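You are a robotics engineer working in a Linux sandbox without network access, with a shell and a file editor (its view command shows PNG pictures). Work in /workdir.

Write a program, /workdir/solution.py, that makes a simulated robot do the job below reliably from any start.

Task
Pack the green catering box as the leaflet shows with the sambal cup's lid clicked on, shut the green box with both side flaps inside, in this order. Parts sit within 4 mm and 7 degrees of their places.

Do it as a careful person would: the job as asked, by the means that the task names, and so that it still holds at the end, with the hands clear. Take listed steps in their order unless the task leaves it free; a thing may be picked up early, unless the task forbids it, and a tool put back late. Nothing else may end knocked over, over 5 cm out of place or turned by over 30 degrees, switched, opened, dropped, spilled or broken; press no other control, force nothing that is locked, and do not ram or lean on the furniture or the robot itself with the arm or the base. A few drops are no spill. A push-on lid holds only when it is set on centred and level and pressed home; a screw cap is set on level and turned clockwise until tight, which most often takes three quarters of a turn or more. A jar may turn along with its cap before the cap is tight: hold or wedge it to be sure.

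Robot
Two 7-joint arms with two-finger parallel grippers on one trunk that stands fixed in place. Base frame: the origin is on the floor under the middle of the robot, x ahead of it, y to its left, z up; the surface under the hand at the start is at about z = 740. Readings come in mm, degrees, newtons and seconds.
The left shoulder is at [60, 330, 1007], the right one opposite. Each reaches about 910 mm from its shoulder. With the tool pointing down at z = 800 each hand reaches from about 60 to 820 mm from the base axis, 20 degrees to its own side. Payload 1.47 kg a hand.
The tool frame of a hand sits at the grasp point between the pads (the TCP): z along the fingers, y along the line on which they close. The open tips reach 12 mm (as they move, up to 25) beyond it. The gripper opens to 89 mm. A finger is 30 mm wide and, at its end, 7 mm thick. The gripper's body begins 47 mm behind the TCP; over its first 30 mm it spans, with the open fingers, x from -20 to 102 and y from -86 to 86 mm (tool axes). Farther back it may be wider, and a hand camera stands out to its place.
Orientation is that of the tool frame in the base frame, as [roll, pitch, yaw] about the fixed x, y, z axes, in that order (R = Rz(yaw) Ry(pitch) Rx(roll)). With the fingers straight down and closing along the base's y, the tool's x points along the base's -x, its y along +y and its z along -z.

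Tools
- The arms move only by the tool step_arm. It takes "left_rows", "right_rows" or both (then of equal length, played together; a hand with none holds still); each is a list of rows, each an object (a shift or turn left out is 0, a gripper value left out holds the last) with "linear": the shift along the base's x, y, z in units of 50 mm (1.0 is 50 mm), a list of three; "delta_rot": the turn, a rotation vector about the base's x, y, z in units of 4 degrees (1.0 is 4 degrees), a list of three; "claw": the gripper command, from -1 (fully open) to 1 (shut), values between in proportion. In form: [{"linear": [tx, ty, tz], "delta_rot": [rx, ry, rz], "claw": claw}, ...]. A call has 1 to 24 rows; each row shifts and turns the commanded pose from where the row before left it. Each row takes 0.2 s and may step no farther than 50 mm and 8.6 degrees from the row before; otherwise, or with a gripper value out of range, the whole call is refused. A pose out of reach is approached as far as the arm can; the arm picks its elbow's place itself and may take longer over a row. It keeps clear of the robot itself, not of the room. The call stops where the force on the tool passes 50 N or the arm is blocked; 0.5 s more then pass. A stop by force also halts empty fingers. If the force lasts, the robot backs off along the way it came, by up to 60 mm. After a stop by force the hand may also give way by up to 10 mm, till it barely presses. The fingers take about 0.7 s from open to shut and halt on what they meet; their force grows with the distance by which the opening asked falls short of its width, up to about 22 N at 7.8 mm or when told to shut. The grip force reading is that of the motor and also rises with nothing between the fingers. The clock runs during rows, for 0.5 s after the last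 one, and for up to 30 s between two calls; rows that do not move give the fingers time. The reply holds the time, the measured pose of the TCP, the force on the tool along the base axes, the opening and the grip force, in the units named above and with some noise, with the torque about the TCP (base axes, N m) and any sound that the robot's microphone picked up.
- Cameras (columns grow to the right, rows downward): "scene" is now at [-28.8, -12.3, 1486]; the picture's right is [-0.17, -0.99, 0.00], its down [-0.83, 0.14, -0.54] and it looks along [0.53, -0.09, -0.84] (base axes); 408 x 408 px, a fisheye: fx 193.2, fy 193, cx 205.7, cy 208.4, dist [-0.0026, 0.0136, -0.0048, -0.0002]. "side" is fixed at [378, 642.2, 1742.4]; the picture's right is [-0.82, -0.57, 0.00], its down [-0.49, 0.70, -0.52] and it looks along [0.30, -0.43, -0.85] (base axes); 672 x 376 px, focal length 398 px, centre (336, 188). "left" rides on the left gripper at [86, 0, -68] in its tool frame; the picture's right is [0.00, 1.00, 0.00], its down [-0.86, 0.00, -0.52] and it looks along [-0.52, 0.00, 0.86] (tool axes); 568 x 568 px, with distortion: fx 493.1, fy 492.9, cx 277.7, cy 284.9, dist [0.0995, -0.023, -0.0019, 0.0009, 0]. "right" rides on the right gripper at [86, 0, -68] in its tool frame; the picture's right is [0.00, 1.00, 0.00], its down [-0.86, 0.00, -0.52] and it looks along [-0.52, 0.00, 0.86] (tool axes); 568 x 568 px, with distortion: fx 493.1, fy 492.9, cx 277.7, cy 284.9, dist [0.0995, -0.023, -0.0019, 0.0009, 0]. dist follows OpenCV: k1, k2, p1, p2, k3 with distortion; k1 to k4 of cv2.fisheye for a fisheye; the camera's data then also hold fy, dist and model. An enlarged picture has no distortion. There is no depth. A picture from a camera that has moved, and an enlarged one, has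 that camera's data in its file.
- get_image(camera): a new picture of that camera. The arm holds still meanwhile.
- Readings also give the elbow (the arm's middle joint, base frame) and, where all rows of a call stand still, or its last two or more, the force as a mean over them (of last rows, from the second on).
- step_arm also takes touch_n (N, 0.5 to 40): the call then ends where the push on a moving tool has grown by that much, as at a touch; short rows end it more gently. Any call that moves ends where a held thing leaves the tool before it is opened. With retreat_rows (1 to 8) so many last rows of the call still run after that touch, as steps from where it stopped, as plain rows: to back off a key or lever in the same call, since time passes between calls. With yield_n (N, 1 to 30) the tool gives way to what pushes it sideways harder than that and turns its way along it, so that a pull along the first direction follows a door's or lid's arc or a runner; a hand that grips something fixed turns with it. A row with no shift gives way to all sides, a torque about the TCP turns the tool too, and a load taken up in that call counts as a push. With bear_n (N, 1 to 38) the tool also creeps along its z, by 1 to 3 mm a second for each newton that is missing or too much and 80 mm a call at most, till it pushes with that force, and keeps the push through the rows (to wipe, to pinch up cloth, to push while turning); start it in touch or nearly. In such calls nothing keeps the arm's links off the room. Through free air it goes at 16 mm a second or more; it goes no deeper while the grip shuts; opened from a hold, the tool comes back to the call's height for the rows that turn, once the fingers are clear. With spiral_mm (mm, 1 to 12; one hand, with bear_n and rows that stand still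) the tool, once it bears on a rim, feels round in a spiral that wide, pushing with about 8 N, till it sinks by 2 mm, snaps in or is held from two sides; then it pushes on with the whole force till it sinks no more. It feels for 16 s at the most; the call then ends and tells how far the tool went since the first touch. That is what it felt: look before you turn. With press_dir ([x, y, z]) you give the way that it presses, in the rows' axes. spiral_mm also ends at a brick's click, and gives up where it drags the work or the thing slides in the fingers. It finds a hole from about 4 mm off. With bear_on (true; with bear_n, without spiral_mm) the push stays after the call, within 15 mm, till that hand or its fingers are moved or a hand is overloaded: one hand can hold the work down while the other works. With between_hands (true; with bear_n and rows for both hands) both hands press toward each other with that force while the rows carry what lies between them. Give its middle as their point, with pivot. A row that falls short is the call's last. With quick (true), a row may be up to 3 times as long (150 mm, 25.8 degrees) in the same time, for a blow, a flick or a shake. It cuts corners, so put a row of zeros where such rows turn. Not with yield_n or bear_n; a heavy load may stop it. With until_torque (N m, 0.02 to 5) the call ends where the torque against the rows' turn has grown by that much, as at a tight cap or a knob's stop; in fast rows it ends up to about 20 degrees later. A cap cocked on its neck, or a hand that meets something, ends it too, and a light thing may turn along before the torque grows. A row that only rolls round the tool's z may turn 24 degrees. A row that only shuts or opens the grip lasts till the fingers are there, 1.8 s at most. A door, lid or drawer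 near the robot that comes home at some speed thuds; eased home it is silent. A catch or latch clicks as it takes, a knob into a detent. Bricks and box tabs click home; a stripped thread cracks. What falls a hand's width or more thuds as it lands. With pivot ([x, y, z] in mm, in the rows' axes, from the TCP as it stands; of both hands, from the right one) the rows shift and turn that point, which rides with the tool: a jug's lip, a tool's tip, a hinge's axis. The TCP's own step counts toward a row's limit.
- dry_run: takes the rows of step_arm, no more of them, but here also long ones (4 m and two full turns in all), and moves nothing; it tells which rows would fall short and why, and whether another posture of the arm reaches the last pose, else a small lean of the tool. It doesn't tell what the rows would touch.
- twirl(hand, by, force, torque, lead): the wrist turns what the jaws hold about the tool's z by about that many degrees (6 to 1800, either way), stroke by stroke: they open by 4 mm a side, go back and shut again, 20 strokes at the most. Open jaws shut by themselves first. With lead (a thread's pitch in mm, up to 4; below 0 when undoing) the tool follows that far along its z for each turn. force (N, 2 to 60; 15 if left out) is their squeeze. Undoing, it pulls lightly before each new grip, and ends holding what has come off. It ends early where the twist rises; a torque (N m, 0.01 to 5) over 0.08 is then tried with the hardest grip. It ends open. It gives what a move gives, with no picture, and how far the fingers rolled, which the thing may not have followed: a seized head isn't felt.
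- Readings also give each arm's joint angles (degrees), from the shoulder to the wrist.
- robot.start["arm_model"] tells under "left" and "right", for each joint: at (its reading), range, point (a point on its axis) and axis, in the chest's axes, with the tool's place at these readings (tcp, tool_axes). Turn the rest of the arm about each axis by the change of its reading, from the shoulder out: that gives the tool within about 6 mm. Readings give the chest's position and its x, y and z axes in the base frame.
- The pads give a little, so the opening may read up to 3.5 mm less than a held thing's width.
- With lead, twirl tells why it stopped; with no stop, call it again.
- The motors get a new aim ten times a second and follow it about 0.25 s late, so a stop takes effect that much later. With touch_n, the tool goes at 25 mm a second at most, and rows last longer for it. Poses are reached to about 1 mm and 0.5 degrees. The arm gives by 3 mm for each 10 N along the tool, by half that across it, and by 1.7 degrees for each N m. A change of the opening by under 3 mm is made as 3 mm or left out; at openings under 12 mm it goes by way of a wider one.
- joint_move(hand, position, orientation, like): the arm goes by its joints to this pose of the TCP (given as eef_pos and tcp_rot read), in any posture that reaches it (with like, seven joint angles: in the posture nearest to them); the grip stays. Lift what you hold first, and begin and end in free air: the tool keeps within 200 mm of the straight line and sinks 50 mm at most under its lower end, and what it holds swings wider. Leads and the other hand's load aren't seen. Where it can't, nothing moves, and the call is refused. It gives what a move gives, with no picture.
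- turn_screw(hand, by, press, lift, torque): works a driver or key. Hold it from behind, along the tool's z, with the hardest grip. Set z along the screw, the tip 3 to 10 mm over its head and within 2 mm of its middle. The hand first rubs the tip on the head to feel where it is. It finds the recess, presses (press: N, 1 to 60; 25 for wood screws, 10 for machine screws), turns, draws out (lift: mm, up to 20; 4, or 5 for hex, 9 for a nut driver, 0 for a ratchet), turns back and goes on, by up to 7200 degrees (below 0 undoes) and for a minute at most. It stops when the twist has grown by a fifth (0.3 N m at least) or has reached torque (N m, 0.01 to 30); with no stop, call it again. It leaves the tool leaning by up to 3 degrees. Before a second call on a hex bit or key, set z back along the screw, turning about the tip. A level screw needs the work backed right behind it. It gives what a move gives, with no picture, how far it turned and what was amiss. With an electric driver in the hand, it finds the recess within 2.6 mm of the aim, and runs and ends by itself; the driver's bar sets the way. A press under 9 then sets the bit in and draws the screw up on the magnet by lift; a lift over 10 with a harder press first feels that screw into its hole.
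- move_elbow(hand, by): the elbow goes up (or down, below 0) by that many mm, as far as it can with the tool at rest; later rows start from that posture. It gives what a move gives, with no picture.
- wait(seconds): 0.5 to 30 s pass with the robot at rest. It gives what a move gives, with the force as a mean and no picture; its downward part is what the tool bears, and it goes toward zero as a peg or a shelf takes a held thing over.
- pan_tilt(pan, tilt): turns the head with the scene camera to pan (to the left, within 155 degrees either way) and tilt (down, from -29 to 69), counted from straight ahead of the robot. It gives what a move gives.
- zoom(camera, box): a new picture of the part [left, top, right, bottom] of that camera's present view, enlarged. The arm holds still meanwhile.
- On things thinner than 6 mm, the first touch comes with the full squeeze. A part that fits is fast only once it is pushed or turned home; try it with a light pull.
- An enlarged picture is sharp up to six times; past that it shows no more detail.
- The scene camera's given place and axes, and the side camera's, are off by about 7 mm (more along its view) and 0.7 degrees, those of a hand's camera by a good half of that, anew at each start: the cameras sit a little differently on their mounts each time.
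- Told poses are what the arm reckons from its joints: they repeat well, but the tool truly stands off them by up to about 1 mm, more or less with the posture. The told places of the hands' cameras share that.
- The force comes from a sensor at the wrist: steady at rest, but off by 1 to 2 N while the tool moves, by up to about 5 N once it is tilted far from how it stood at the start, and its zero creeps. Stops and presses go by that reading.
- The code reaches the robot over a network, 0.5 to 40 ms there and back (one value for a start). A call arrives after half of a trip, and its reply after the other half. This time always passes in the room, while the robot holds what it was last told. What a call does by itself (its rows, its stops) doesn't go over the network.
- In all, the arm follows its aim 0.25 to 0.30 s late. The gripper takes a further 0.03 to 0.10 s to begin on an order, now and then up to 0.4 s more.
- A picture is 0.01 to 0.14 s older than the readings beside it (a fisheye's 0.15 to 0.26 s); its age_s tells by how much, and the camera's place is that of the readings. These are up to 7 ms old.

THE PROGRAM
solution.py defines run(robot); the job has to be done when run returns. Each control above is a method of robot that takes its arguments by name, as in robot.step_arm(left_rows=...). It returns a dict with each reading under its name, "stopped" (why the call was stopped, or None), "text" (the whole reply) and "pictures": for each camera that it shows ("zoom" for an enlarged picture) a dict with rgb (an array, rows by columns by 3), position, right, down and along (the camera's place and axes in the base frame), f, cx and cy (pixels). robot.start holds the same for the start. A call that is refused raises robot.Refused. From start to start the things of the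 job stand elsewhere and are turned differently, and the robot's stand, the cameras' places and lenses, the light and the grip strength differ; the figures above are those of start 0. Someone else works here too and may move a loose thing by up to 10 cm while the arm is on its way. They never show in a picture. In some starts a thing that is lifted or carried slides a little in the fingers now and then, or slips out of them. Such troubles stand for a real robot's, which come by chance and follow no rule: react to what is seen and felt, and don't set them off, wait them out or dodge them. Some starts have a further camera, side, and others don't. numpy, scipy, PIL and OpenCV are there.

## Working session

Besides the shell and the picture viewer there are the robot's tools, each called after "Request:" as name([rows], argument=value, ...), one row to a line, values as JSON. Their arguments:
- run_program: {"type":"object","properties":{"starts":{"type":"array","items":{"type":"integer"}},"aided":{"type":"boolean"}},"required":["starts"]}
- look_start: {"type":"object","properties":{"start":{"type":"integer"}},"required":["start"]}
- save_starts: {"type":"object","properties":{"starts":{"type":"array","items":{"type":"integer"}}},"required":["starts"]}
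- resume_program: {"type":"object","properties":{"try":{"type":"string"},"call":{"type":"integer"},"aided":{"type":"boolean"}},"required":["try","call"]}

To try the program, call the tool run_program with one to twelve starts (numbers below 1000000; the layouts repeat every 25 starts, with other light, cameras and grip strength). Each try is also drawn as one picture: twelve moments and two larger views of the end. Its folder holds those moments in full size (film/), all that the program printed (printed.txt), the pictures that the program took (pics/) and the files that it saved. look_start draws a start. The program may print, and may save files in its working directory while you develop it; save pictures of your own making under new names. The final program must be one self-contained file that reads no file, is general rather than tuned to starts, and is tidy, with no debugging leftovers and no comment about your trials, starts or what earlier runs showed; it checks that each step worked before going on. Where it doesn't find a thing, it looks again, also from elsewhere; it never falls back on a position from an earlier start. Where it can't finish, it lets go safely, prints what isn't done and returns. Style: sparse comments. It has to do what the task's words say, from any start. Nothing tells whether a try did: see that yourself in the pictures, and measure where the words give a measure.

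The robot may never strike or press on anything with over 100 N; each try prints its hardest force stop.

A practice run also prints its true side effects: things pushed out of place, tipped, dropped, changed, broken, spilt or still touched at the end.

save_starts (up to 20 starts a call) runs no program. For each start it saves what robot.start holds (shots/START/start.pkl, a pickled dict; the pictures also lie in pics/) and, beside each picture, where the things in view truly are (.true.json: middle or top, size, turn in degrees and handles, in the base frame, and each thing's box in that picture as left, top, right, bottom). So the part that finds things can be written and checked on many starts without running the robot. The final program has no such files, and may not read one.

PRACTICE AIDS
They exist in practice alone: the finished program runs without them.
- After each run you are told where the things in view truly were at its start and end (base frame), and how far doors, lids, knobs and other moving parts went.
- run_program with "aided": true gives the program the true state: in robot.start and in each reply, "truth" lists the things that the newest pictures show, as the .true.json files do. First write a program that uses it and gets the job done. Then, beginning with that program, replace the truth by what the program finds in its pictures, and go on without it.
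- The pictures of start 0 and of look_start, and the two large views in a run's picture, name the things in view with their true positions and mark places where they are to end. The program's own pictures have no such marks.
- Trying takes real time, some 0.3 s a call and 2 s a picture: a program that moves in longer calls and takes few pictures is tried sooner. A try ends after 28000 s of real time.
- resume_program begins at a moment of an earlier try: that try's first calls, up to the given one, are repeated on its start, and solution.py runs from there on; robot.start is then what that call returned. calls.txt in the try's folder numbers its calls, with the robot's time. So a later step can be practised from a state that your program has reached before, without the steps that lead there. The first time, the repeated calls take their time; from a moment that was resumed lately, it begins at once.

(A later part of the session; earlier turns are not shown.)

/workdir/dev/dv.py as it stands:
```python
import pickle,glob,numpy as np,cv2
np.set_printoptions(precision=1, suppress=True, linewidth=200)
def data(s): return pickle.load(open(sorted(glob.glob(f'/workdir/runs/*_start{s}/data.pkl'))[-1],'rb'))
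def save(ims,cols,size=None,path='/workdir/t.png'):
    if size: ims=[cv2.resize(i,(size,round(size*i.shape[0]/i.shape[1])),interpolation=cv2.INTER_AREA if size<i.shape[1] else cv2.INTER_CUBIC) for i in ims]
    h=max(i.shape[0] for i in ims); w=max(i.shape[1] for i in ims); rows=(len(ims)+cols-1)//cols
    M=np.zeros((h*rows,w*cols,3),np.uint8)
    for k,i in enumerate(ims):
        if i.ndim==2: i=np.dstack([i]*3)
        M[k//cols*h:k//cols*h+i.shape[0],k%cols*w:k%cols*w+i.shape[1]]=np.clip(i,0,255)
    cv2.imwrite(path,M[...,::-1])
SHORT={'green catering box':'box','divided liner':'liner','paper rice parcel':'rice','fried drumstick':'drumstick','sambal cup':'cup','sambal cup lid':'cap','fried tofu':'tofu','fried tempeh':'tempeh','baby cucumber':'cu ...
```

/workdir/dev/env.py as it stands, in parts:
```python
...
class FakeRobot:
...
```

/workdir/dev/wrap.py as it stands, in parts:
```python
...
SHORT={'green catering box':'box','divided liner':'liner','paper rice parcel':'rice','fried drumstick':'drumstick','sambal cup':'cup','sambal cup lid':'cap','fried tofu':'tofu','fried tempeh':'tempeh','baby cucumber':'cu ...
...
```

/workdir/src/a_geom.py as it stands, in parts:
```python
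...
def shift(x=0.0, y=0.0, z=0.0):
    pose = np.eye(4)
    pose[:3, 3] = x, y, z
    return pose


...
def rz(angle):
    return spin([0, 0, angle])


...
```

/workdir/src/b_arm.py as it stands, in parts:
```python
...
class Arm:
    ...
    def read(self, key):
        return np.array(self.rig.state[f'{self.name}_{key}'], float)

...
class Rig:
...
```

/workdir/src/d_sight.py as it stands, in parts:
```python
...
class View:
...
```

Request:
run_program(starts=[1,6,11], aided=true)

```text
start 1: the program ran to its end; ended at 93 s after 54 calls; force stops 0; side effects: none; picture: runs/018_start1/film.png
truly, at the start (base frame, mm): green catering box middle [616.0, 5.0, 769.0], turned 97.0 degrees; divided liner middle [415.0, 288.0, 753.0], turned -171.0 degrees; paper rice parcel middle [703.0, 417.0, 764.0], turned -83.0 degrees; baby cucumber middle [684.0, -200.0, 756.0], turned -32.0 degrees; fried drumstick middle [717.0, 308.0, 760.0], turned -75.0 degrees; sambal cup middle [772.0, 139.0, 755.0], turned 128.0 degrees; fried tofu middle [659.0, -260.0, 758.0], turned -117.0 degrees; fried tempeh middle [635.0, -319.0, 760.0], turned -108.0 degrees; sambal cup lid middle [509.0, -171.0, 745.0], turned -100.0 degrees; lid side flap middle [548.0, -128.0, 856.0], turned to -0.0 degrees (shut 101.0, open 0.0); box lid middle [530.0, -7.0, 865.0], turned to -8.1 degrees (shut 97.0, open 0.0); lid side flap middle [516.0, 116.0, 856.0], turned to -0.0 degrees (shut 101.0, open 0.0); shallow steel dish middle [659.0, -260.0, 746.0], turned -112.0 degrees; shallow steel dish middle [711.0, 353.0, 746.0], turned -83.0 degrees
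truly, at the end (base frame, mm): green catering box middle [469.0, 36.0, 769.0], turned -91.0 degrees; divided liner middle [415.0, 288.0, 753.0], turned -171.0 degrees; paper rice parcel middle [703.0, 417.0, 764.0], turned -83.0 degrees; baby cucumber middle [684.0, -200.0, 756.0], turned -32.0 degrees; fried drumstick middle [717.0, 308.0, 760.0], turned -75.0 degrees; sambal cup middle [772.0, 139.0, 755.0], turned 128.0 degrees; fried tofu middle [659.0, -260.0, 758.0], turned -117.0 degrees; fried tempeh middle [635.0, -319.0, 760.0], turned -108.0 degrees; sambal cup lid middle [509.0, -171.0, 745.0], turned -100.0 degrees; lid side flap middle [557.0, 158.0, 856.0], turned to -0.0 degrees (shut 101.0, open 0.0)
truly, parts that move: lid side flap turns from 101 (shut) to 0 (open) degrees: -0 at the start, -0 to -0 on the way, -0 at the end; box lid turns from 97 (shut) to 0 (open) degrees: -8.1 at the start, -10 to -8.1 on the way, -10 at the end; lid side flap turns from 101 (shut) to 0 (open) degrees: -0 at the start, -0 to -0 on the way, -0 at the end; lid side flap turns from 101 (shut) to 0 (open) degrees: -0 at the start, -0 to -0 on the way, -0 at the end; lid side flap turns from 101 (shut) to 0 (open) degrees: -0 at the start, -0 to -0 on the way, -0 at the end; lid side flap turns from 101 (shut) to 0 (open) degrees: -0 at the start, -0 to -0 on the way, -0 at the end; lid side flap turns from 101 (shut) to 0 (open) degrees: -0 at the start, -0 to -0 on the way, -0 at the end; lid side flap turns from 101 (shut) to 0 (open) degrees: -0 at the start, -0 to -0 on the way, -0 at the end
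Not done: the box is not where it was set down
t=93 cpu=15 line[-251.   -58.4   -1.5]-80 drum[-307.2  209.7   -0.5]16 rice[-329.2  209.6   -0.5]8 cup[-108.7  325.7   -4.5] cap[205.9  68.1 -27.5] tofu[250.2 220.1  -1. ]-26 temp[279.2 197.2  -0.5]-17 cucu[287.8 259.9  -1. ]59

start 6: the program ran to its end; ended at 375 s after 235 calls; force stops 0; side effects: meal cucumber is still touched; picture: runs/018_start6/film.png
truly, at the start (base frame, mm): green catering box middle [519.0, -57.0, 769.0], turned 148.0 degrees; divided liner middle [445.0, 223.0, 753.0], turned 88.0 degrees; paper rice parcel middle [723.0, 285.0, 764.0], turned -113.0 degrees; baby cucumber middle [673.0, -334.0, 756.0], turned -16.0 degrees; fried drumstick middle [681.0, 184.0, 760.0], turned -105.0 degrees; sambal cup middle [523.0, -250.0, 755.0], turned -126.0 degrees; fried tofu middle [666.0, -398.0, 758.0], turned -101.0 degrees; fried tempeh middle [660.0, -461.0, 760.0], turned -92.0 degrees; sambal cup lid middle [710.0, -141.0, 745.0], turned 2.0 degrees; box lid middle [473.0, -130.0, 865.0], turned to -8.1 degrees (shut 97.0, open 0.0); lid side flap middle [370.0, -63.0, 856.0], turned to -0.0 degrees (shut 101.0, open 0.0); lid side flap middle [578.0, -194.0, 856.0], turned to -0.0 degrees (shut 101.0, open 0.0); shallow steel dish middle [698.0, 225.0, 746.0], turned -113.0 degrees
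truly, at the end (base frame, mm): green catering box middle [465.0, -1.0, 769.0], turned -90.0 degrees; divided liner middle [466.0, -1.0, 754.0], turned -90.0 degrees; paper rice parcel middle [484.0, 54.0, 763.0], turned -89.0 degrees; baby cucumber middle [333.0, -419.0, 1058.0], turned 0.0 degrees; fried drumstick middle [502.0, -29.0, 760.0], turned -89.0 degrees; sambal cup middle [444.0, 4.0, 758.0], turned 8.0 degrees; fried tofu middle [439.0, -44.0, 758.0], turned -88.0 degrees; fried tempeh middle [438.0, -75.0, 759.0], turned -90.0 degrees; sambal cup lid middle [444.0, -9.0, 776.0], turned 28.0 degrees; lid side flap middle [552.0, -124.0, 856.0], turned to -0.0 degrees (shut 101.0, open 0.0); lid side flap middle [552.0, 122.0, 856.0], turned to -0.0 degrees (shut 101.0, open 0.0)
truly, parts that move: box lid turns from 97 (shut) to 0 (open) degrees: -8.1 at the start, -10.1 to -8.1 on the way, -10.1 at the end; lid side flap turns from 101 (shut) to 0 (open) degrees: -0 at the start, -0 to -0 on the way, -0 at the end; lid side flap turns from 101 (shut) to 0 (open) degrees: -0 at the start, -0 to -0 on the way, -0 at the end; lid side flap turns from 101 (shut) to 0 (open) degrees: -0 at the start, -0 to -0 on the way, -0 at the end; lid side flap turns from 101 (shut) to 0 (open) degrees: -0 at the start, -0 to -0 on the way, -0 at the end; lid side flap turns from 101 (shut) to 0 (open) degrees: -0 at the start, -0 to -0 on the way, -0 at the end; lid side flap turns from 101 (shut) to 0 (open) degrees: -0 at the start, -0 to -0 on the way, -0 at the end; lid side flap turns from 101 (shut) to 0 (open) degrees: -0 at the start, -0 to -0 on the way, -0 at the end
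Not done: stopped in row 3 (right hand): the force on the tool changed by as much as was asked; the commanded pose now lies on the row's line, as far along as the tool got
t=375 cpu=27 line[ 0.   1.  -0.5]0 drum[-2.9  3.5 -0.5]1 rice[ 0.8  1.3 -1.5]1 cup[-5.4  3.5 -1.5] cap[7.6 3.5 3.5] tofu[ 0.6 -1.  -1. ]2 temp[ 1.2 -2.  -1.5]-0 cucu[473.6 -91.2 301. ]-90

start 11: the program ran to its end; ended at 269 s after 172 calls; force stops 0; side effects: none; picture: runs/018_start11/film.png
truly, at the start (base frame, mm): green catering box middle [560.0, 6.0, 769.0], turned -16.0 degrees; divided liner middle [484.0, 232.0, 753.0], turned -105.0 degrees; paper rice parcel middle [735.0, 320.0, 764.0], turned -81.0 degrees; baby cucumber middle [769.0, -221.0, 756.0], turned -5.0 degrees; fried drumstick middle [752.0, 212.0, 760.0], turned -73.0 degrees; sambal cup middle [452.0, -209.0, 755.0], turned 15.0 degrees; fried tofu middle [775.0, -285.0, 758.0], turned -90.0 degrees; fried tempeh middle [780.0, -348.0, 760.0], turned -81.0 degrees; sambal cup lid middle [774.0, -18.0, 745.0], turned -177.0 degrees; lid side flap middle [465.0, 122.0, 856.0], turned to -0.0 degrees (shut 101.0, open 0.0); box lid middle [584.0, 89.0, 865.0], turned to -8.1 degrees (shut 97.0, open 0.0); lid side flap middle [701.0, 53.0, 856.0], turned to -0.0 degrees (shut 101.0, open 0.0)
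truly, at the end (base frame, mm): green catering box middle [498.0, -34.0, 769.0], turned -89.0 degrees; divided liner middle [499.0, -32.0, 754.0], turned -89.0 degrees; paper rice parcel middle [517.0, 20.0, 763.0], turned -89.0 degrees; baby cucumber middle [769.0, -221.0, 756.0], turned -5.0 degrees; fried drumstick middle [536.0, -62.0, 760.0], turned -84.0 degrees; sambal cup middle [474.0, -33.0, 758.0], turned 39.0 degrees; fried tofu middle [775.0, -285.0, 758.0], turned -90.0 degrees; fried tempeh middle [780.0, -348.0, 760.0], turned -81.0 degrees; sambal cup lid middle [474.0, -33.0, 773.0], turned 75.0 degrees; lid side flap middle [587.0, -156.0, 855.0], turned to -0.0 degrees (shut 101.0, open 0.0); box lid middle [588.0, -33.0, 864.0], turned to -10.5 degrees (shut 97.0, open 0.0); lid side flap middle [584.0, 90.0, 855.0], turned to -0.0 degrees (shut 101.0, open 0.0)
truly, parts that move: lid side flap turns from 101 (shut) to 0 (open) degrees: -0 at the start, -0 to -0 on the way, -0 at the end; box lid turns from 97 (shut) to 0 (open) degrees: -8.1 at the start, -10.5 to -8.1 on the way, -10.5 at the end; lid side flap turns from 101 (shut) to 0 (open) degrees: -0 at the start, -0 to -0 on the way, -0 at the end; lid side flap turns from 101 (shut) to 0 (open) degrees: -0 at the start, -0 to -0 on the way, -0 at the end; lid side flap turns from 101 (shut) to 0 (open) degrees: -0 at the start, -0 to -0 on the way, -0 at the end; lid side flap turns from 101 (shut) to 0 (open) degrees: -0 at the start, -0 to -0 on the way, -0 at the end; lid side flap turns from 101 (shut) to 0 (open) degrees: -0 at the start, -0 to -0 on the way, -0 at the end; lid side flap turns from 101 (shut) to 0 (open) degrees: -0 at the start, -0 to -0 on the way, -0 at the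 end
Not done: stopped in row 19 (right hand): the arm was blocked (forearm on something outside); the commanded pose is now the measured one
ine 959, in travel
    return self.step(arm, *stops)
           ~~~~~~~~~^^^^^^^^^^^^^
  File "solution.py", line 965, in step
    raise Trouble(stopped)
<run_path>.Trouble: stopped in row 2 (right hand): the arm was blocked (forearm on something outside); the commanded pose is now the measured one

t=268 cpu=28 line[-2.   1.  -0.5]0 drum[-2.2  4.  -0.5]5 rice[ 2.1  2.2 -1.5]0 cup[-1.8  0.5 -1.5] cap[-1.8  0.5  0.5] tofu[213.4 297.6  -1. ]-1 temp[246.1 301.5  -0.5]8 cucu[247.3 308.5  -1. ]84
```

```bash
cd /workdir; cat runs/018_start1/log.txt; cat runs/018_start6/log.txt; tail -22 runs/018_start11/log.txt | cut -c1-200
```

```text
[14 19] calibrate
[14 19]   mounts [ 0.7 -3.5  3.2 -2.5 -0.5  1.4] [ 4.   2.  -4.6 -0.6 -0.3  1.6] 
[14 19]   search box 8 0.56 err [-2.7 -4.4 -0.5] 0.4
[14 19]   search liner 8 0.92 err [-4.3 -0.1 -0. ] -0.3
[14 19]   search drumstick 8 0.86 err [0.  4.5 0. ] -0.2
[14 19]   search rice 8 0.78 err [ 1.2 -4.9  0. ] 0.5
[14 19]   search cup 8 0.69 err [ 5.6 -0.1  0. ] 
[14 19]   search cap 8 0.72 err [-2.5 -4.3 -0. ] 
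[14 19]   search tofu 8 0.76 err [-5.1  0.3  0.5] -1.0
[14 19]   search tempeh 8 0.93 err [-4.2  1.5 -0. ] -0.5
[14 19]   search cucumber 8 0.75 err [-0.2  5.5  0.5] -1.4
[14 19] hunt box
[16 30]   search box 1 0.86 err [-4.9  0.3 -0.5] 0.5
[18 33]   search box 2 0.90 err [-4.8  0.6 -0.5] 0.4
[18 33] set_box
[18 33] take box
[21 44]   fit box [10] 0.99 moved 4.6 err [-2.  -3.  -0.5] 0.4
[22 45]   grip 24 23.7 0.0
[24 47]   fit box [10, 11] 0.65 moved 0.0 err [-2.  -3.  -0.5] 0.4
[29 54]   grip 0 1.5 23.4
[31 55]   took True left 270/0 cost 29 width 1.5 force 23.9
[31 55] put left
[53 89]   fit box [14, 15, 16, 17, 18, 19] 0.49 moved 5.7 err [ 2.2  2.6 -0.5] 0.6
[53 89] TROUBLE in set_box the box is not where it was set down
[14 19] calibrate
[14 19]   mounts [-3.5  0.  -2.1  0.4 -0.2 -0.2] [-4.2 -3.2 -3.3  2.1 -0.2 -3.5] 
[14 19]   search box 8 0.76 err [-1.7 -2.5 -0.5] -0.1
[14 19]   search liner 8 0.98 err [ 0.9 -1.9 -0. ] -0.0
[14 19]   search drumstick 8 0.90 err [-1.1  1.8 -0. ] 0.2
[14 19]   search rice 8 0.72 err [ 2.4 -1.4 -0. ] 2.4
[14 19]   search cup 8 0.84 err [3.9 0.6 0. ] 
[14 19]   search cap 8 0.85 err [3.7 1.3 0. ] 
[14 19]   search tofu 8 0.88 err [ 0.1 -3.9  0.5] -0.3
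[14 19]   search tempeh 8 0.95 err [ 0.3 -3.2  0. ] 0.1
[14 19]   search cucumber 8 0.93 err [-3.7 -1.6  0.5] -0.3
[14 19] set_box
[14 19] take box
[16 34]   fit box [8] 0.98 moved 0.3 err [-1.5 -2.3 -0.5] -0.3
[17 35]   grip 24 23.6 0.2
[19 38]   fit box [8, 9] 0.71 moved 0.1 err [-1.6 -2.2 -0.5] -0.3
[24 45]   grip 0 0.4 16.9
[26 46]   took True right 180/0 cost 9 width 0.4 force 17.3
[26 46] put right
[48 79]   fit box [12, 13, 14, 15, 16, 17] 0.66 moved 0.9 err [-0.1  1.1 -0.5] 0.1
[48 79] calibrate
[48 79]   mounts [-3.7  0.  -2.2 -0.3 -0.1 -0.5] [-4.7 -3.7 -3.   0.7 -3.5 -5.2] err [ 1.   1.1 -0.5] 0.1
[48 79] pack liner
[48 79] take liner
[50 82]   fit liner [18] 0.97 moved 0.3 err [ 0.5 -1.7  0. ] 0.0
[51 84]   grip 18 18.0 0.0
[53 87]   fit liner [18, 19] 0.73 moved 1.6 err [ 0.5 -0.1  0. ] 0.1
[58 93]   grip 0 1.9 18.5
[60 94]   took True left 0/0 cost 18 width 1.9 force 18.3
[60 94] put left
[74 117]   fit box [22, 23] 0.90 moved 0.9 err [ 0.2  1.6 -0.5] 0.1
[74 117]   fit liner [22, 23] 0.50 moved 5.9 err [-0.4  5.1 -0. ] 0.1
[74 117]   fit liner [22, 23] 0.52 moved 5.6 err [-0.3  4.6  0.9] 0.0
[74 117]   RESULT line[ 1.   2.  -0.5]0
[74 117] pack drumstick
[74 117] take drumstick
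[76 124]   fit drumstick [24] 0.92 moved 0.1 err [-0.5  1.8  0. ] 0.1
[79 128]   fit drumstick [24, 25] 0.79 moved 1.9 err [0.3 0.6 1.3] 0.3
[84 133]   grip 36 38.4 5.0
[86 135]   took True left 0/0 cost 56 width 38.4 force 4.6
[86 135] put left
[97 152]   fit box [28, 29] 0.90 moved 0.3 err [ 0.5  1.6 -0.5] 0.1
[97 152]   fit liner [28, 29] 0.49 moved 5.8 err [-0.5  5.9 -0. ] 1.0
[97 152]   fit drumstick [28, 29] 0.93 moved 3.7 err [0.5 1.4 0.9] -0.3
[97 152]   RESULT drum[-1.9  2.5 -0.5]1
[97 152] pack rice
[97 152] take rice
[99 155]   fit rice [30] 0.87 moved 0.8 err [ 1.7 -1.4 -0. ] 0.1
[102 161]   fit rice [30, 31] 0.75 moved 1.9 err [ 1.3  0.4 -0.5] -0.1
[107 167]   grip 49 51.6 5.7
[109 168]   took True left 270/0 cost 32 width 51.6 force 5.8
[109 168] put left
[122 195]   fit box [34, 35] 0.90 moved 0.5 err [-0.   1.7 -0.5] 0.1
[122 195]   fit liner [34, 35] 0.35 moved 7.3 err [-1.6 -7.  -0. ] 1.4
[122 195]   fit rice [34, 35] 0.74 moved 1.6 err [0.4 1.3 1.8] -0.5
[122 195]   RESULT rice[ 1.8  0.3 -1.5]1
[122 195] pack cup
[122 195] take cup
[125 201]   fit cup [36] 0.81 moved 0.5 err [ 1.6 -0.9  0. ] 
[128 204]   fit cup [36, 37] 0.77 moved 0.7 err [ 2.1 -1.2  0. ] 
[131 213]   grip 37 39.6 4.2
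[133 215]   took True right 180/0 cost 4 width 39.6 force 3.3
[133 215] put right
[146 235]   fit box [40, 41] 0.92 moved 0.7 err [ 0.7  1.6 -0.5] 0.1
[146 235]   fit liner [40, 41] 0.42 moved 7.5 err [ 1.7 -6.2 -0. ] 1.2
[146 235]   fit cup [40, 41] 0.70 moved 2.1 err [0.7 1.7 1.3] 
[146 235]   RESULT cup[ 2.6 -0.5 -1.5]
[146 235] pack cap
[146 235] take cap
[148 239]   fit cap [42] 1.00 moved 0.6 err [ 1.1 -0.7  0. ] 
[151 243]   fit cap [42, 43] 0.91 moved 0.6 err [ 1.2 -0.1 -0. ] 
[156 253]   grip 42 44.9 5.1
[158 255]   took True right 180/0 cost 17 width 44.9 force 5.3
[158 255] put right
[172 278]   fit box [46, 47] 0.93 moved 0.6 err [ 1.1  2.  -0.5] 0.1
[172 278]   fit liner [46, 47] 0.44 moved 6.5 err [ 2.2 -6.  -0. ] 0.1
[172 278]   fit cap [46, 47] 0.92 moved 4.1 err [0.5 1.2 0.1] 
[172 278]   RESULT cap[4.6 3.5 0.5]
[172 278] pack tofu
[172 278] take tofu
[174 283]   fit tofu [48] 0.91 moved 0.6 err [-1.4 -1.4  0.5] -0.0
[175 284]   grip 44 43.6 0.1
[177 285]   fit tofu [48, 49] 0.90 moved 1.1 err [-1.5 -1.7  1.5] -0.1
[182 291]   grip 20 21.6 3.5
[184 293]   took True right 90/0 cost 40 width 21.6 force 4.2
[184 293] put right
[197 314]   fit box [52, 53] 0.94 moved 0.4 err [ 0.7  1.9 -0.5] 0.0
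[197 314]   fit liner [52, 53] 0.53 moved 5.9 err [ 2.2 -5.7 -0. ] 0.4
[197 314]   fit tofu [52, 53] 0.79 moved 1.1 err [0.6 1.7 1. ] -0.5
[197 314]   RESULT tofu[-0.4 -1.  -1. ]2
[197 314] pack tempeh
[197 314] take tempeh
[199 319]   fit tempeh [54] 0.90 moved 2.9 err [-1.4 -0.8  0. ] 0.1
[200 320]   grip 40 40.4 0.0
[202 322]   fit tempeh [54, 55] 0.85 moved 0.4 err [-1.8 -0.8 -0. ] 0.0
[205 327]   grip 17 19.9 4.5
[207 329]   took True right 90/0 cost 14 width 19.9 force 4.5
[207 329] put right
[218 348]   fit box [58, 59] 0.93 moved 0.4 err [ 0.9  1.6 -0.5] 0.1
[218 348]   fit liner [58, 59] 0.50 moved 5.9 err [ 1.5 -5.7 -0. ] -0.4
[218 348]   fit tempeh [58, 59] 0.76 moved 2.2 err [ 0.9  1.9 -0.3] -0.7
[218 348]   RESULT temp[ 1.2 -2.  -1.5]-0
[218 348] pack cucumber
[218 348] take cucumber
[220 352]   fit cucumber [60] 0.97 moved 2.9 err [-1.7  0.4  0.5] -0.2
[221 353]   grip 44 44.4 0.1
[223 355]   fit cucumber [60, 61] 0.92 moved 0.7 err [-1.7  0.8  1.1] -0.4
[228 360]   grip 22 25.2 4.9
[230 362]   took True right 180/0 cost 41 width 25.2 force 5.1
[230 362] put right
[234 369] STOP step_arm stopped in row 3 (right hand): the force on the tool changed by as much as was asked; the commanded pose now lies on the row's line, as far along as the tool got
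[234 369] TROUBLE in put stopped in row 3 (right hand): the force on the tool changed by as much as was asked; the commanded pose now lies on the row's line, as far along as the tool got
[234 369] TROUBLE in pack stopped in row 3 (right hand): the force on the tool changed by as much as was asked; the commanded pose now lies on the row's line, as far along as the tool got
[159 241]   took True right 30/20 cost 46 width 45.0 force 5.6
[159 241] put right
[171 267] STOP step_arm stopped in row 19 (right hand): the arm was blocked (forearm on something outside); the commanded pose is now the measured one
[171 267] TROUBLE in pack stopped in row 19 (right hand): the arm was blocked (forearm on something outside); the commanded pose is now the measured one
[172 268] STOP step_arm stopped in row 2 (right hand): the arm was blocked (forearm on something outside); the commanded pose is now the measured one
[172 268] Traceback (most recent call last):
  File "solution.py", line 1221, in run
    try: _run(robot)
         ~~~~^^^^^^^
  File "solution.py", line 1147, in run
    job.park(arm)
    ~~~~~~~~^^^^^
  File "solution.py", line 974, in park
    self.travel(arm, arm.rest)
    ~~~~~~~~~~~^^^^^^^^^^^^^^^
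  File "solution.py", line 959, in travel
    return self.step(arm, *stops)
           ~~~~~~~~~^^^^^^^^^^^^^
  File "solution.py", line 965, in step
    raise Trouble(stopped)
<run_path>.Trouble: stopped in row 2 (right hand): the arm was blocked (forearm on something outside); the commanded pose is now the measured one
```

View /workdir/runs/018_start11/film.png

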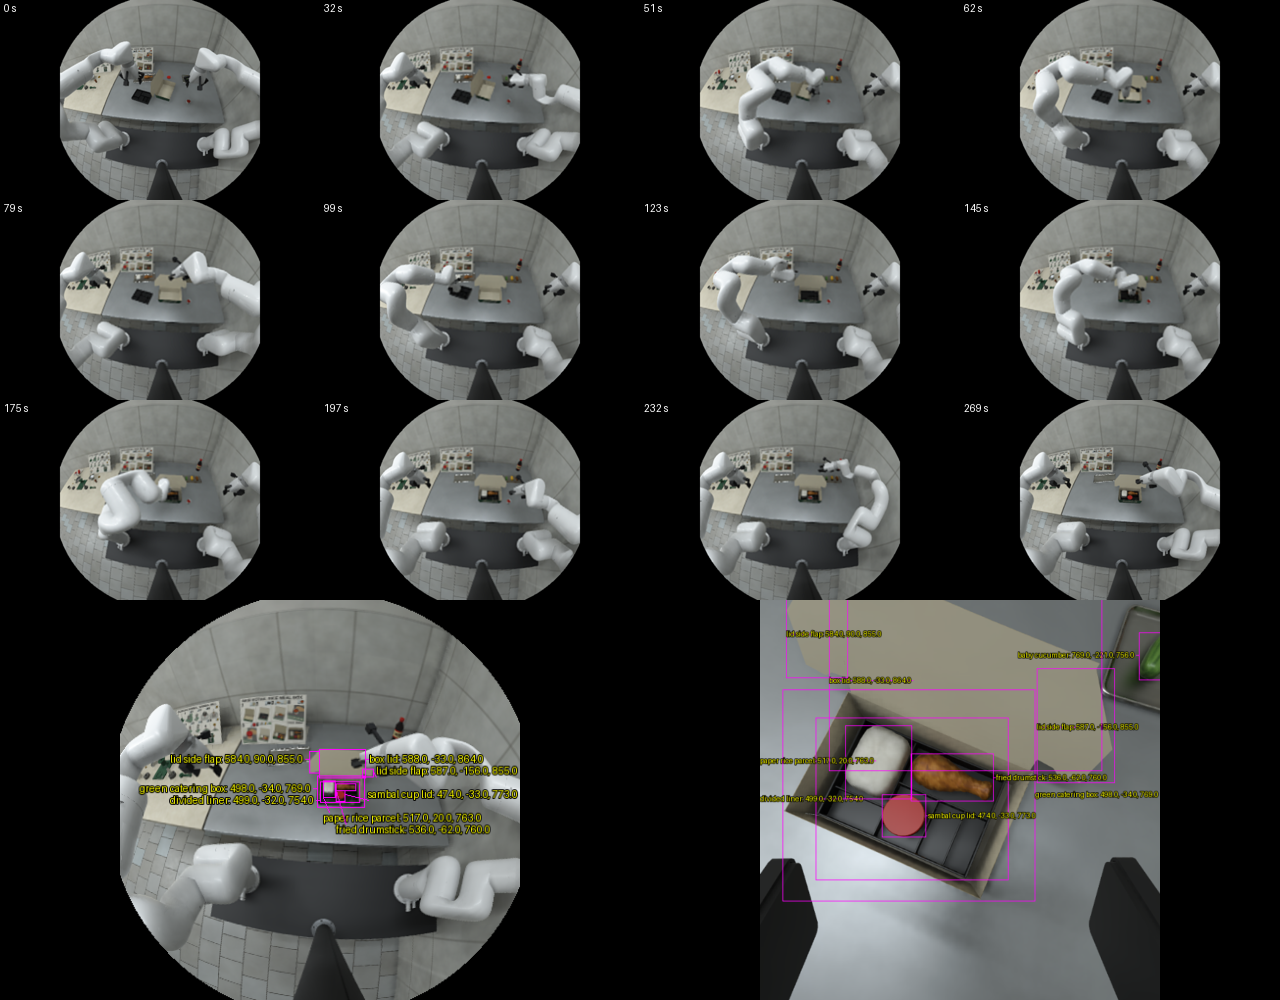

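```bash
cd /workdir; cat >> dev/env.py <<'E'
SH={v:k for k,v in SHORT.items()}
def load(run):
    import glob,pickle
    d=pickle.load(open(glob.glob(f'/workdir/runs/*{run}/shots.pkl')[-1] if '_' in run else sorted(glob.glob(f'/workdir/runs/*_start{run}/shots.pkl'))[-1],'rb'))
    rig=Rig(FakeRobot(d['start'])); V=[]
    for s in d['shots']:
        arm=getattr(rig,s['hand']); rig.state[arm.name+'_grip_width']=s['width']; s['pic']['rgb']=cv2.imdecode(s['pic']['rgb'],1)
        v=View(arm,s['pic']); v.s=s; v.index=len(V); arm.mount=s['mount']; arm.grey=s['grey']; V.append(v)
        v.T={n:shift(*t['centre'][:2],t['foot_top_z'][0])@rz(t['yaw']) for n,t in s['truth'].items() if n in SH}
    return rig,V
def bright(v,z=1,g=0.6): return cv2.resize(((np.asarray(v.picture['rgb'])/255.)**g*255).astype(np.uint8),None,fx=z,fy=z,interpolation=cv2.INTER_CUBIC)
E
cat > dev/v5.py <<'E'
exec(open('/workdir/dev/env.py').read())
rig,V=load(sys.argv[1]); ims=[bright(V[int(i)]) for i in sys.argv[3:]]
save(ims,int(sys.argv[2]),1560//int(sys.argv[2]))
E
python3 dev/v5.py 018_start6 3 21 22 23 46 58 59; grep -n -i "sound\|click\|heard" -r runs/018_start11/printed.txt runs/018_start11/calls.txt | head; tail -5 runs/018_start11/calls.txt | cut -c1-300
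```

```text
168 257.4 s step_arm
169 258.7 s step_arm
170 259.9 s step_arm
171 266.8 s step_arm
172 268.5 s step_arm
```

View /workdir/t.png

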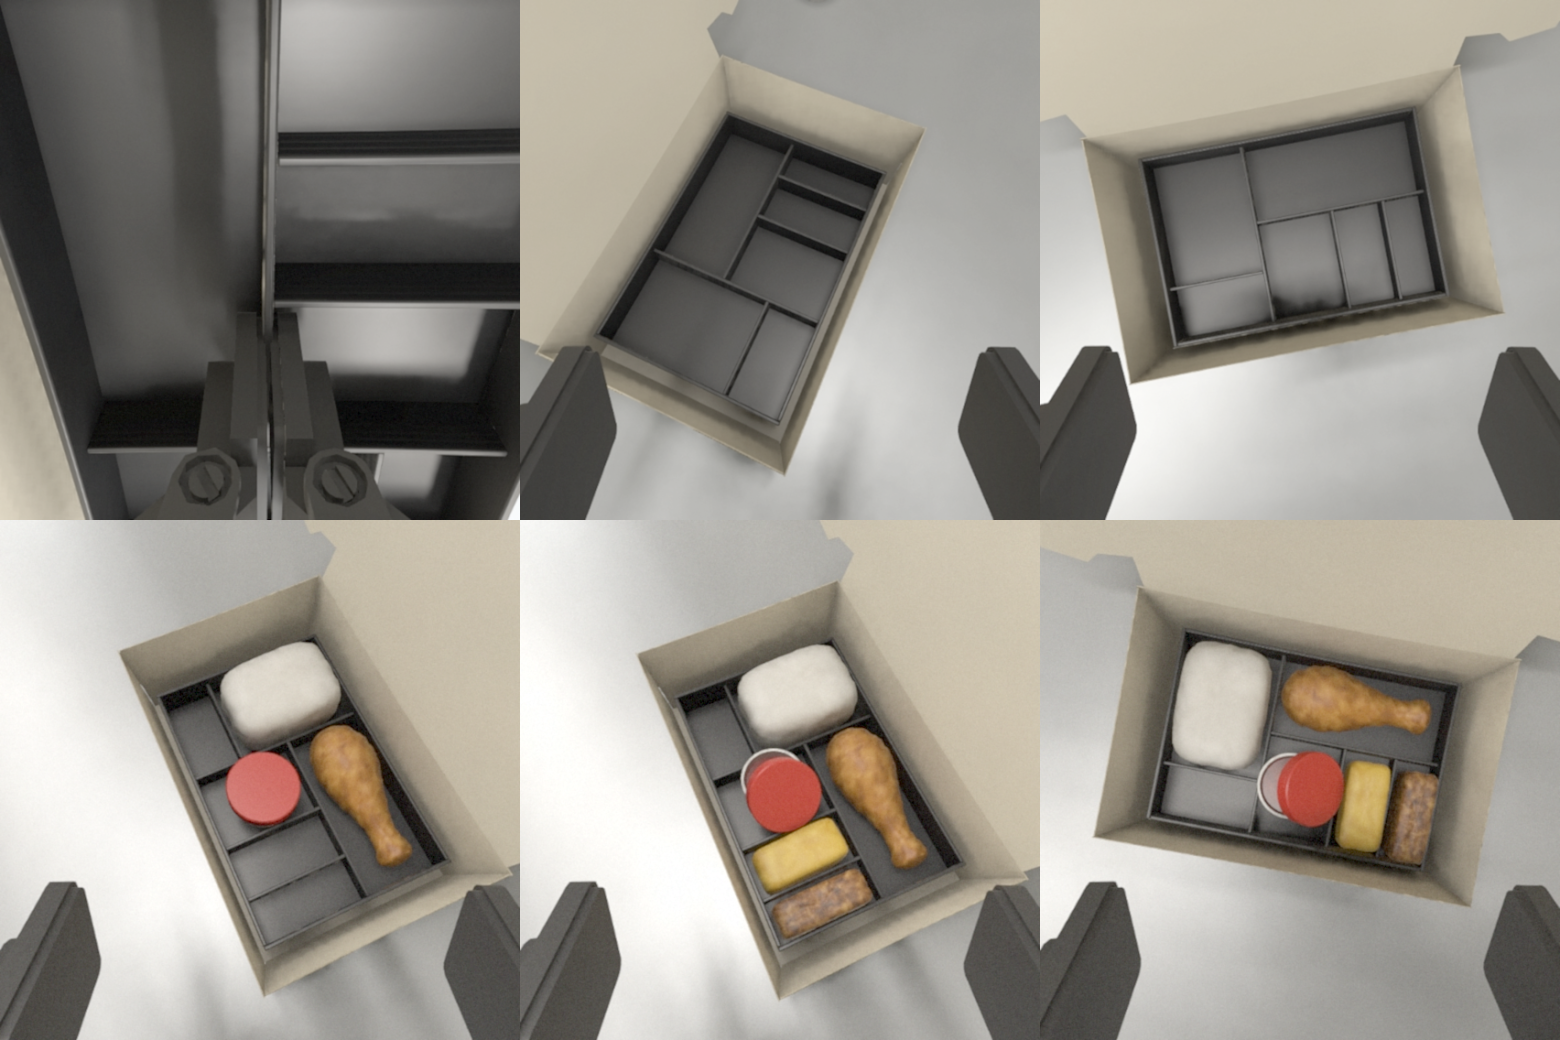

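```bash
cd /workdir; python3 dev/v5.py 018_start6 5 26 27 32 33 38 39 44 45 50 51 56 57 62 63 61
```

```text
(no output)
```

View /workdir/t.png

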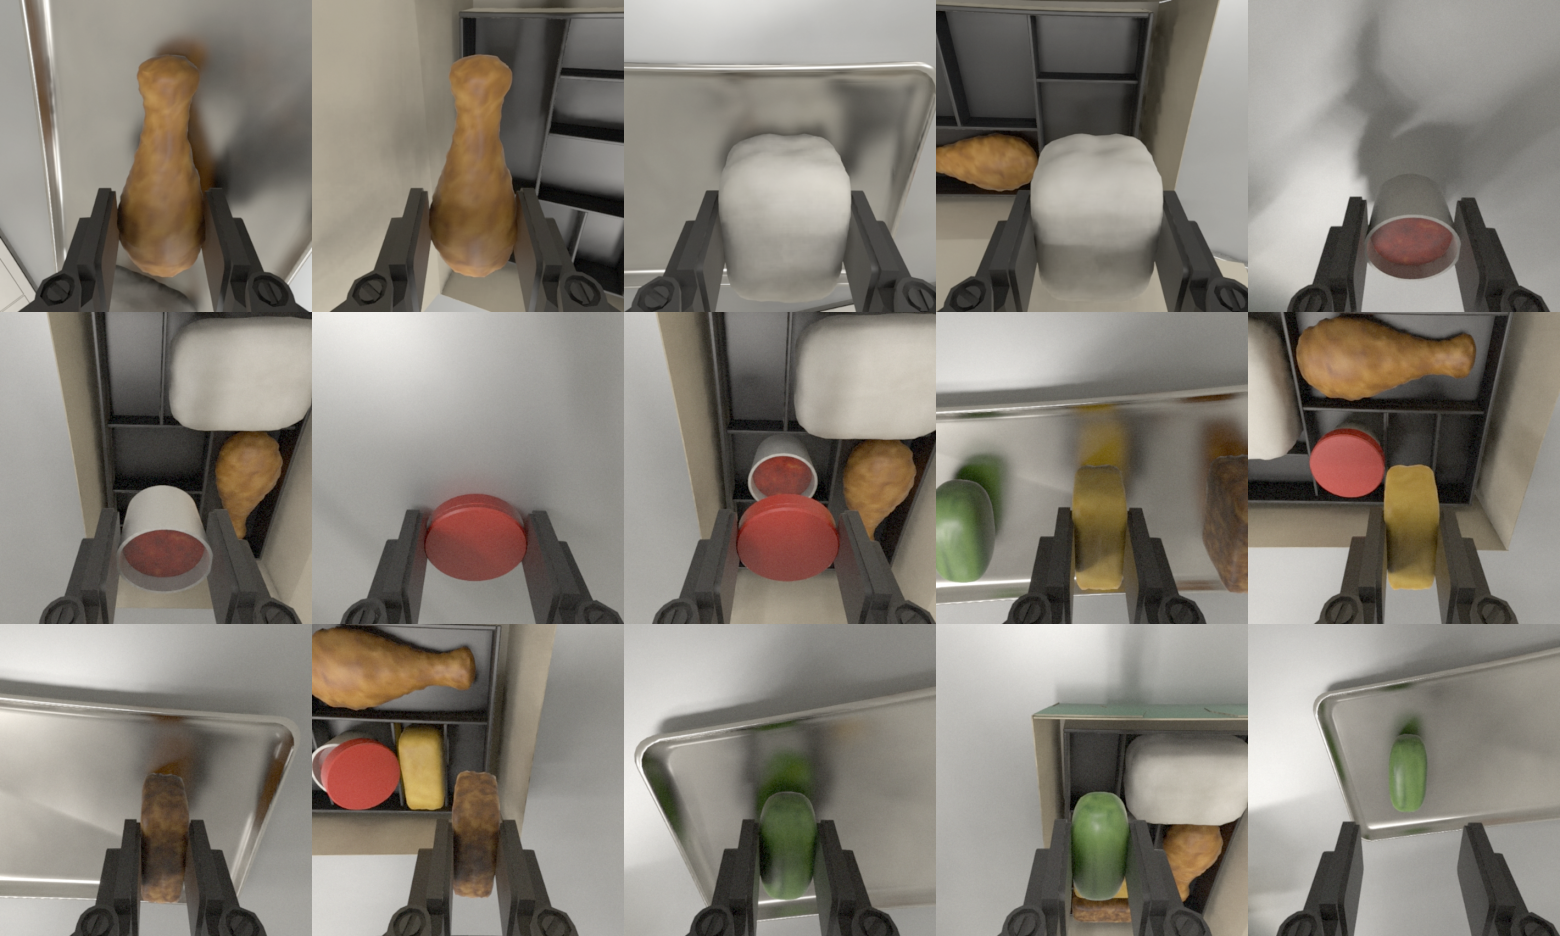

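```bash
cd /workdir; wc -l src/*.py dev/*.py; cat dev.sh mk.sh
```

```text
   155 src/a_geom.py
   129 src/b_arm.py
   143 src/c_things.py
   218 src/d_sight.py
   146 src/e_eyes.py
   132 src/f_plan.py
   224 src/g_job.py
    12 dev/cal1.py
    30 dev/cal2.py
    25 dev/cal3.py
    41 dev/cam.py
    50 dev/collect.py
    12 dev/dv.py
    18 dev/e1.py
    24 dev/e2.py
    22 dev/e3.py
    31 dev/e4.py
    20 dev/e4lib.py
    53 dev/env.py
    45 dev/kin.py
    14 dev/lay.py
     6 dev/lay25.py
    84 dev/lib0.py
    25 dev/p1.py
     9 dev/p2.py
    26 dev/p3.py
    12 dev/p4.py
     4 dev/p5.py
    21 dev/plan_test.py
    13 dev/s1.py
     6 dev/s2.py
    35 dev/shape.py
    23 dev/shape2.py
    12 dev/truth.py
     5 dev/v1.py
    10 dev/v2.py
    13 dev/v3.py
    10 dev/v4.py
     3 dev/v5.py
    77 dev/wrap.py
  1938 total
#!/bin/bash
cd /workdir; cat src/*.py dev/wrap.py "$@" > solution.py; python3 -m py_compile solution.py
#!/bin/bash
cd /workdir; cat "$@" > solution.py; python3 -m py_compile solution.py
```

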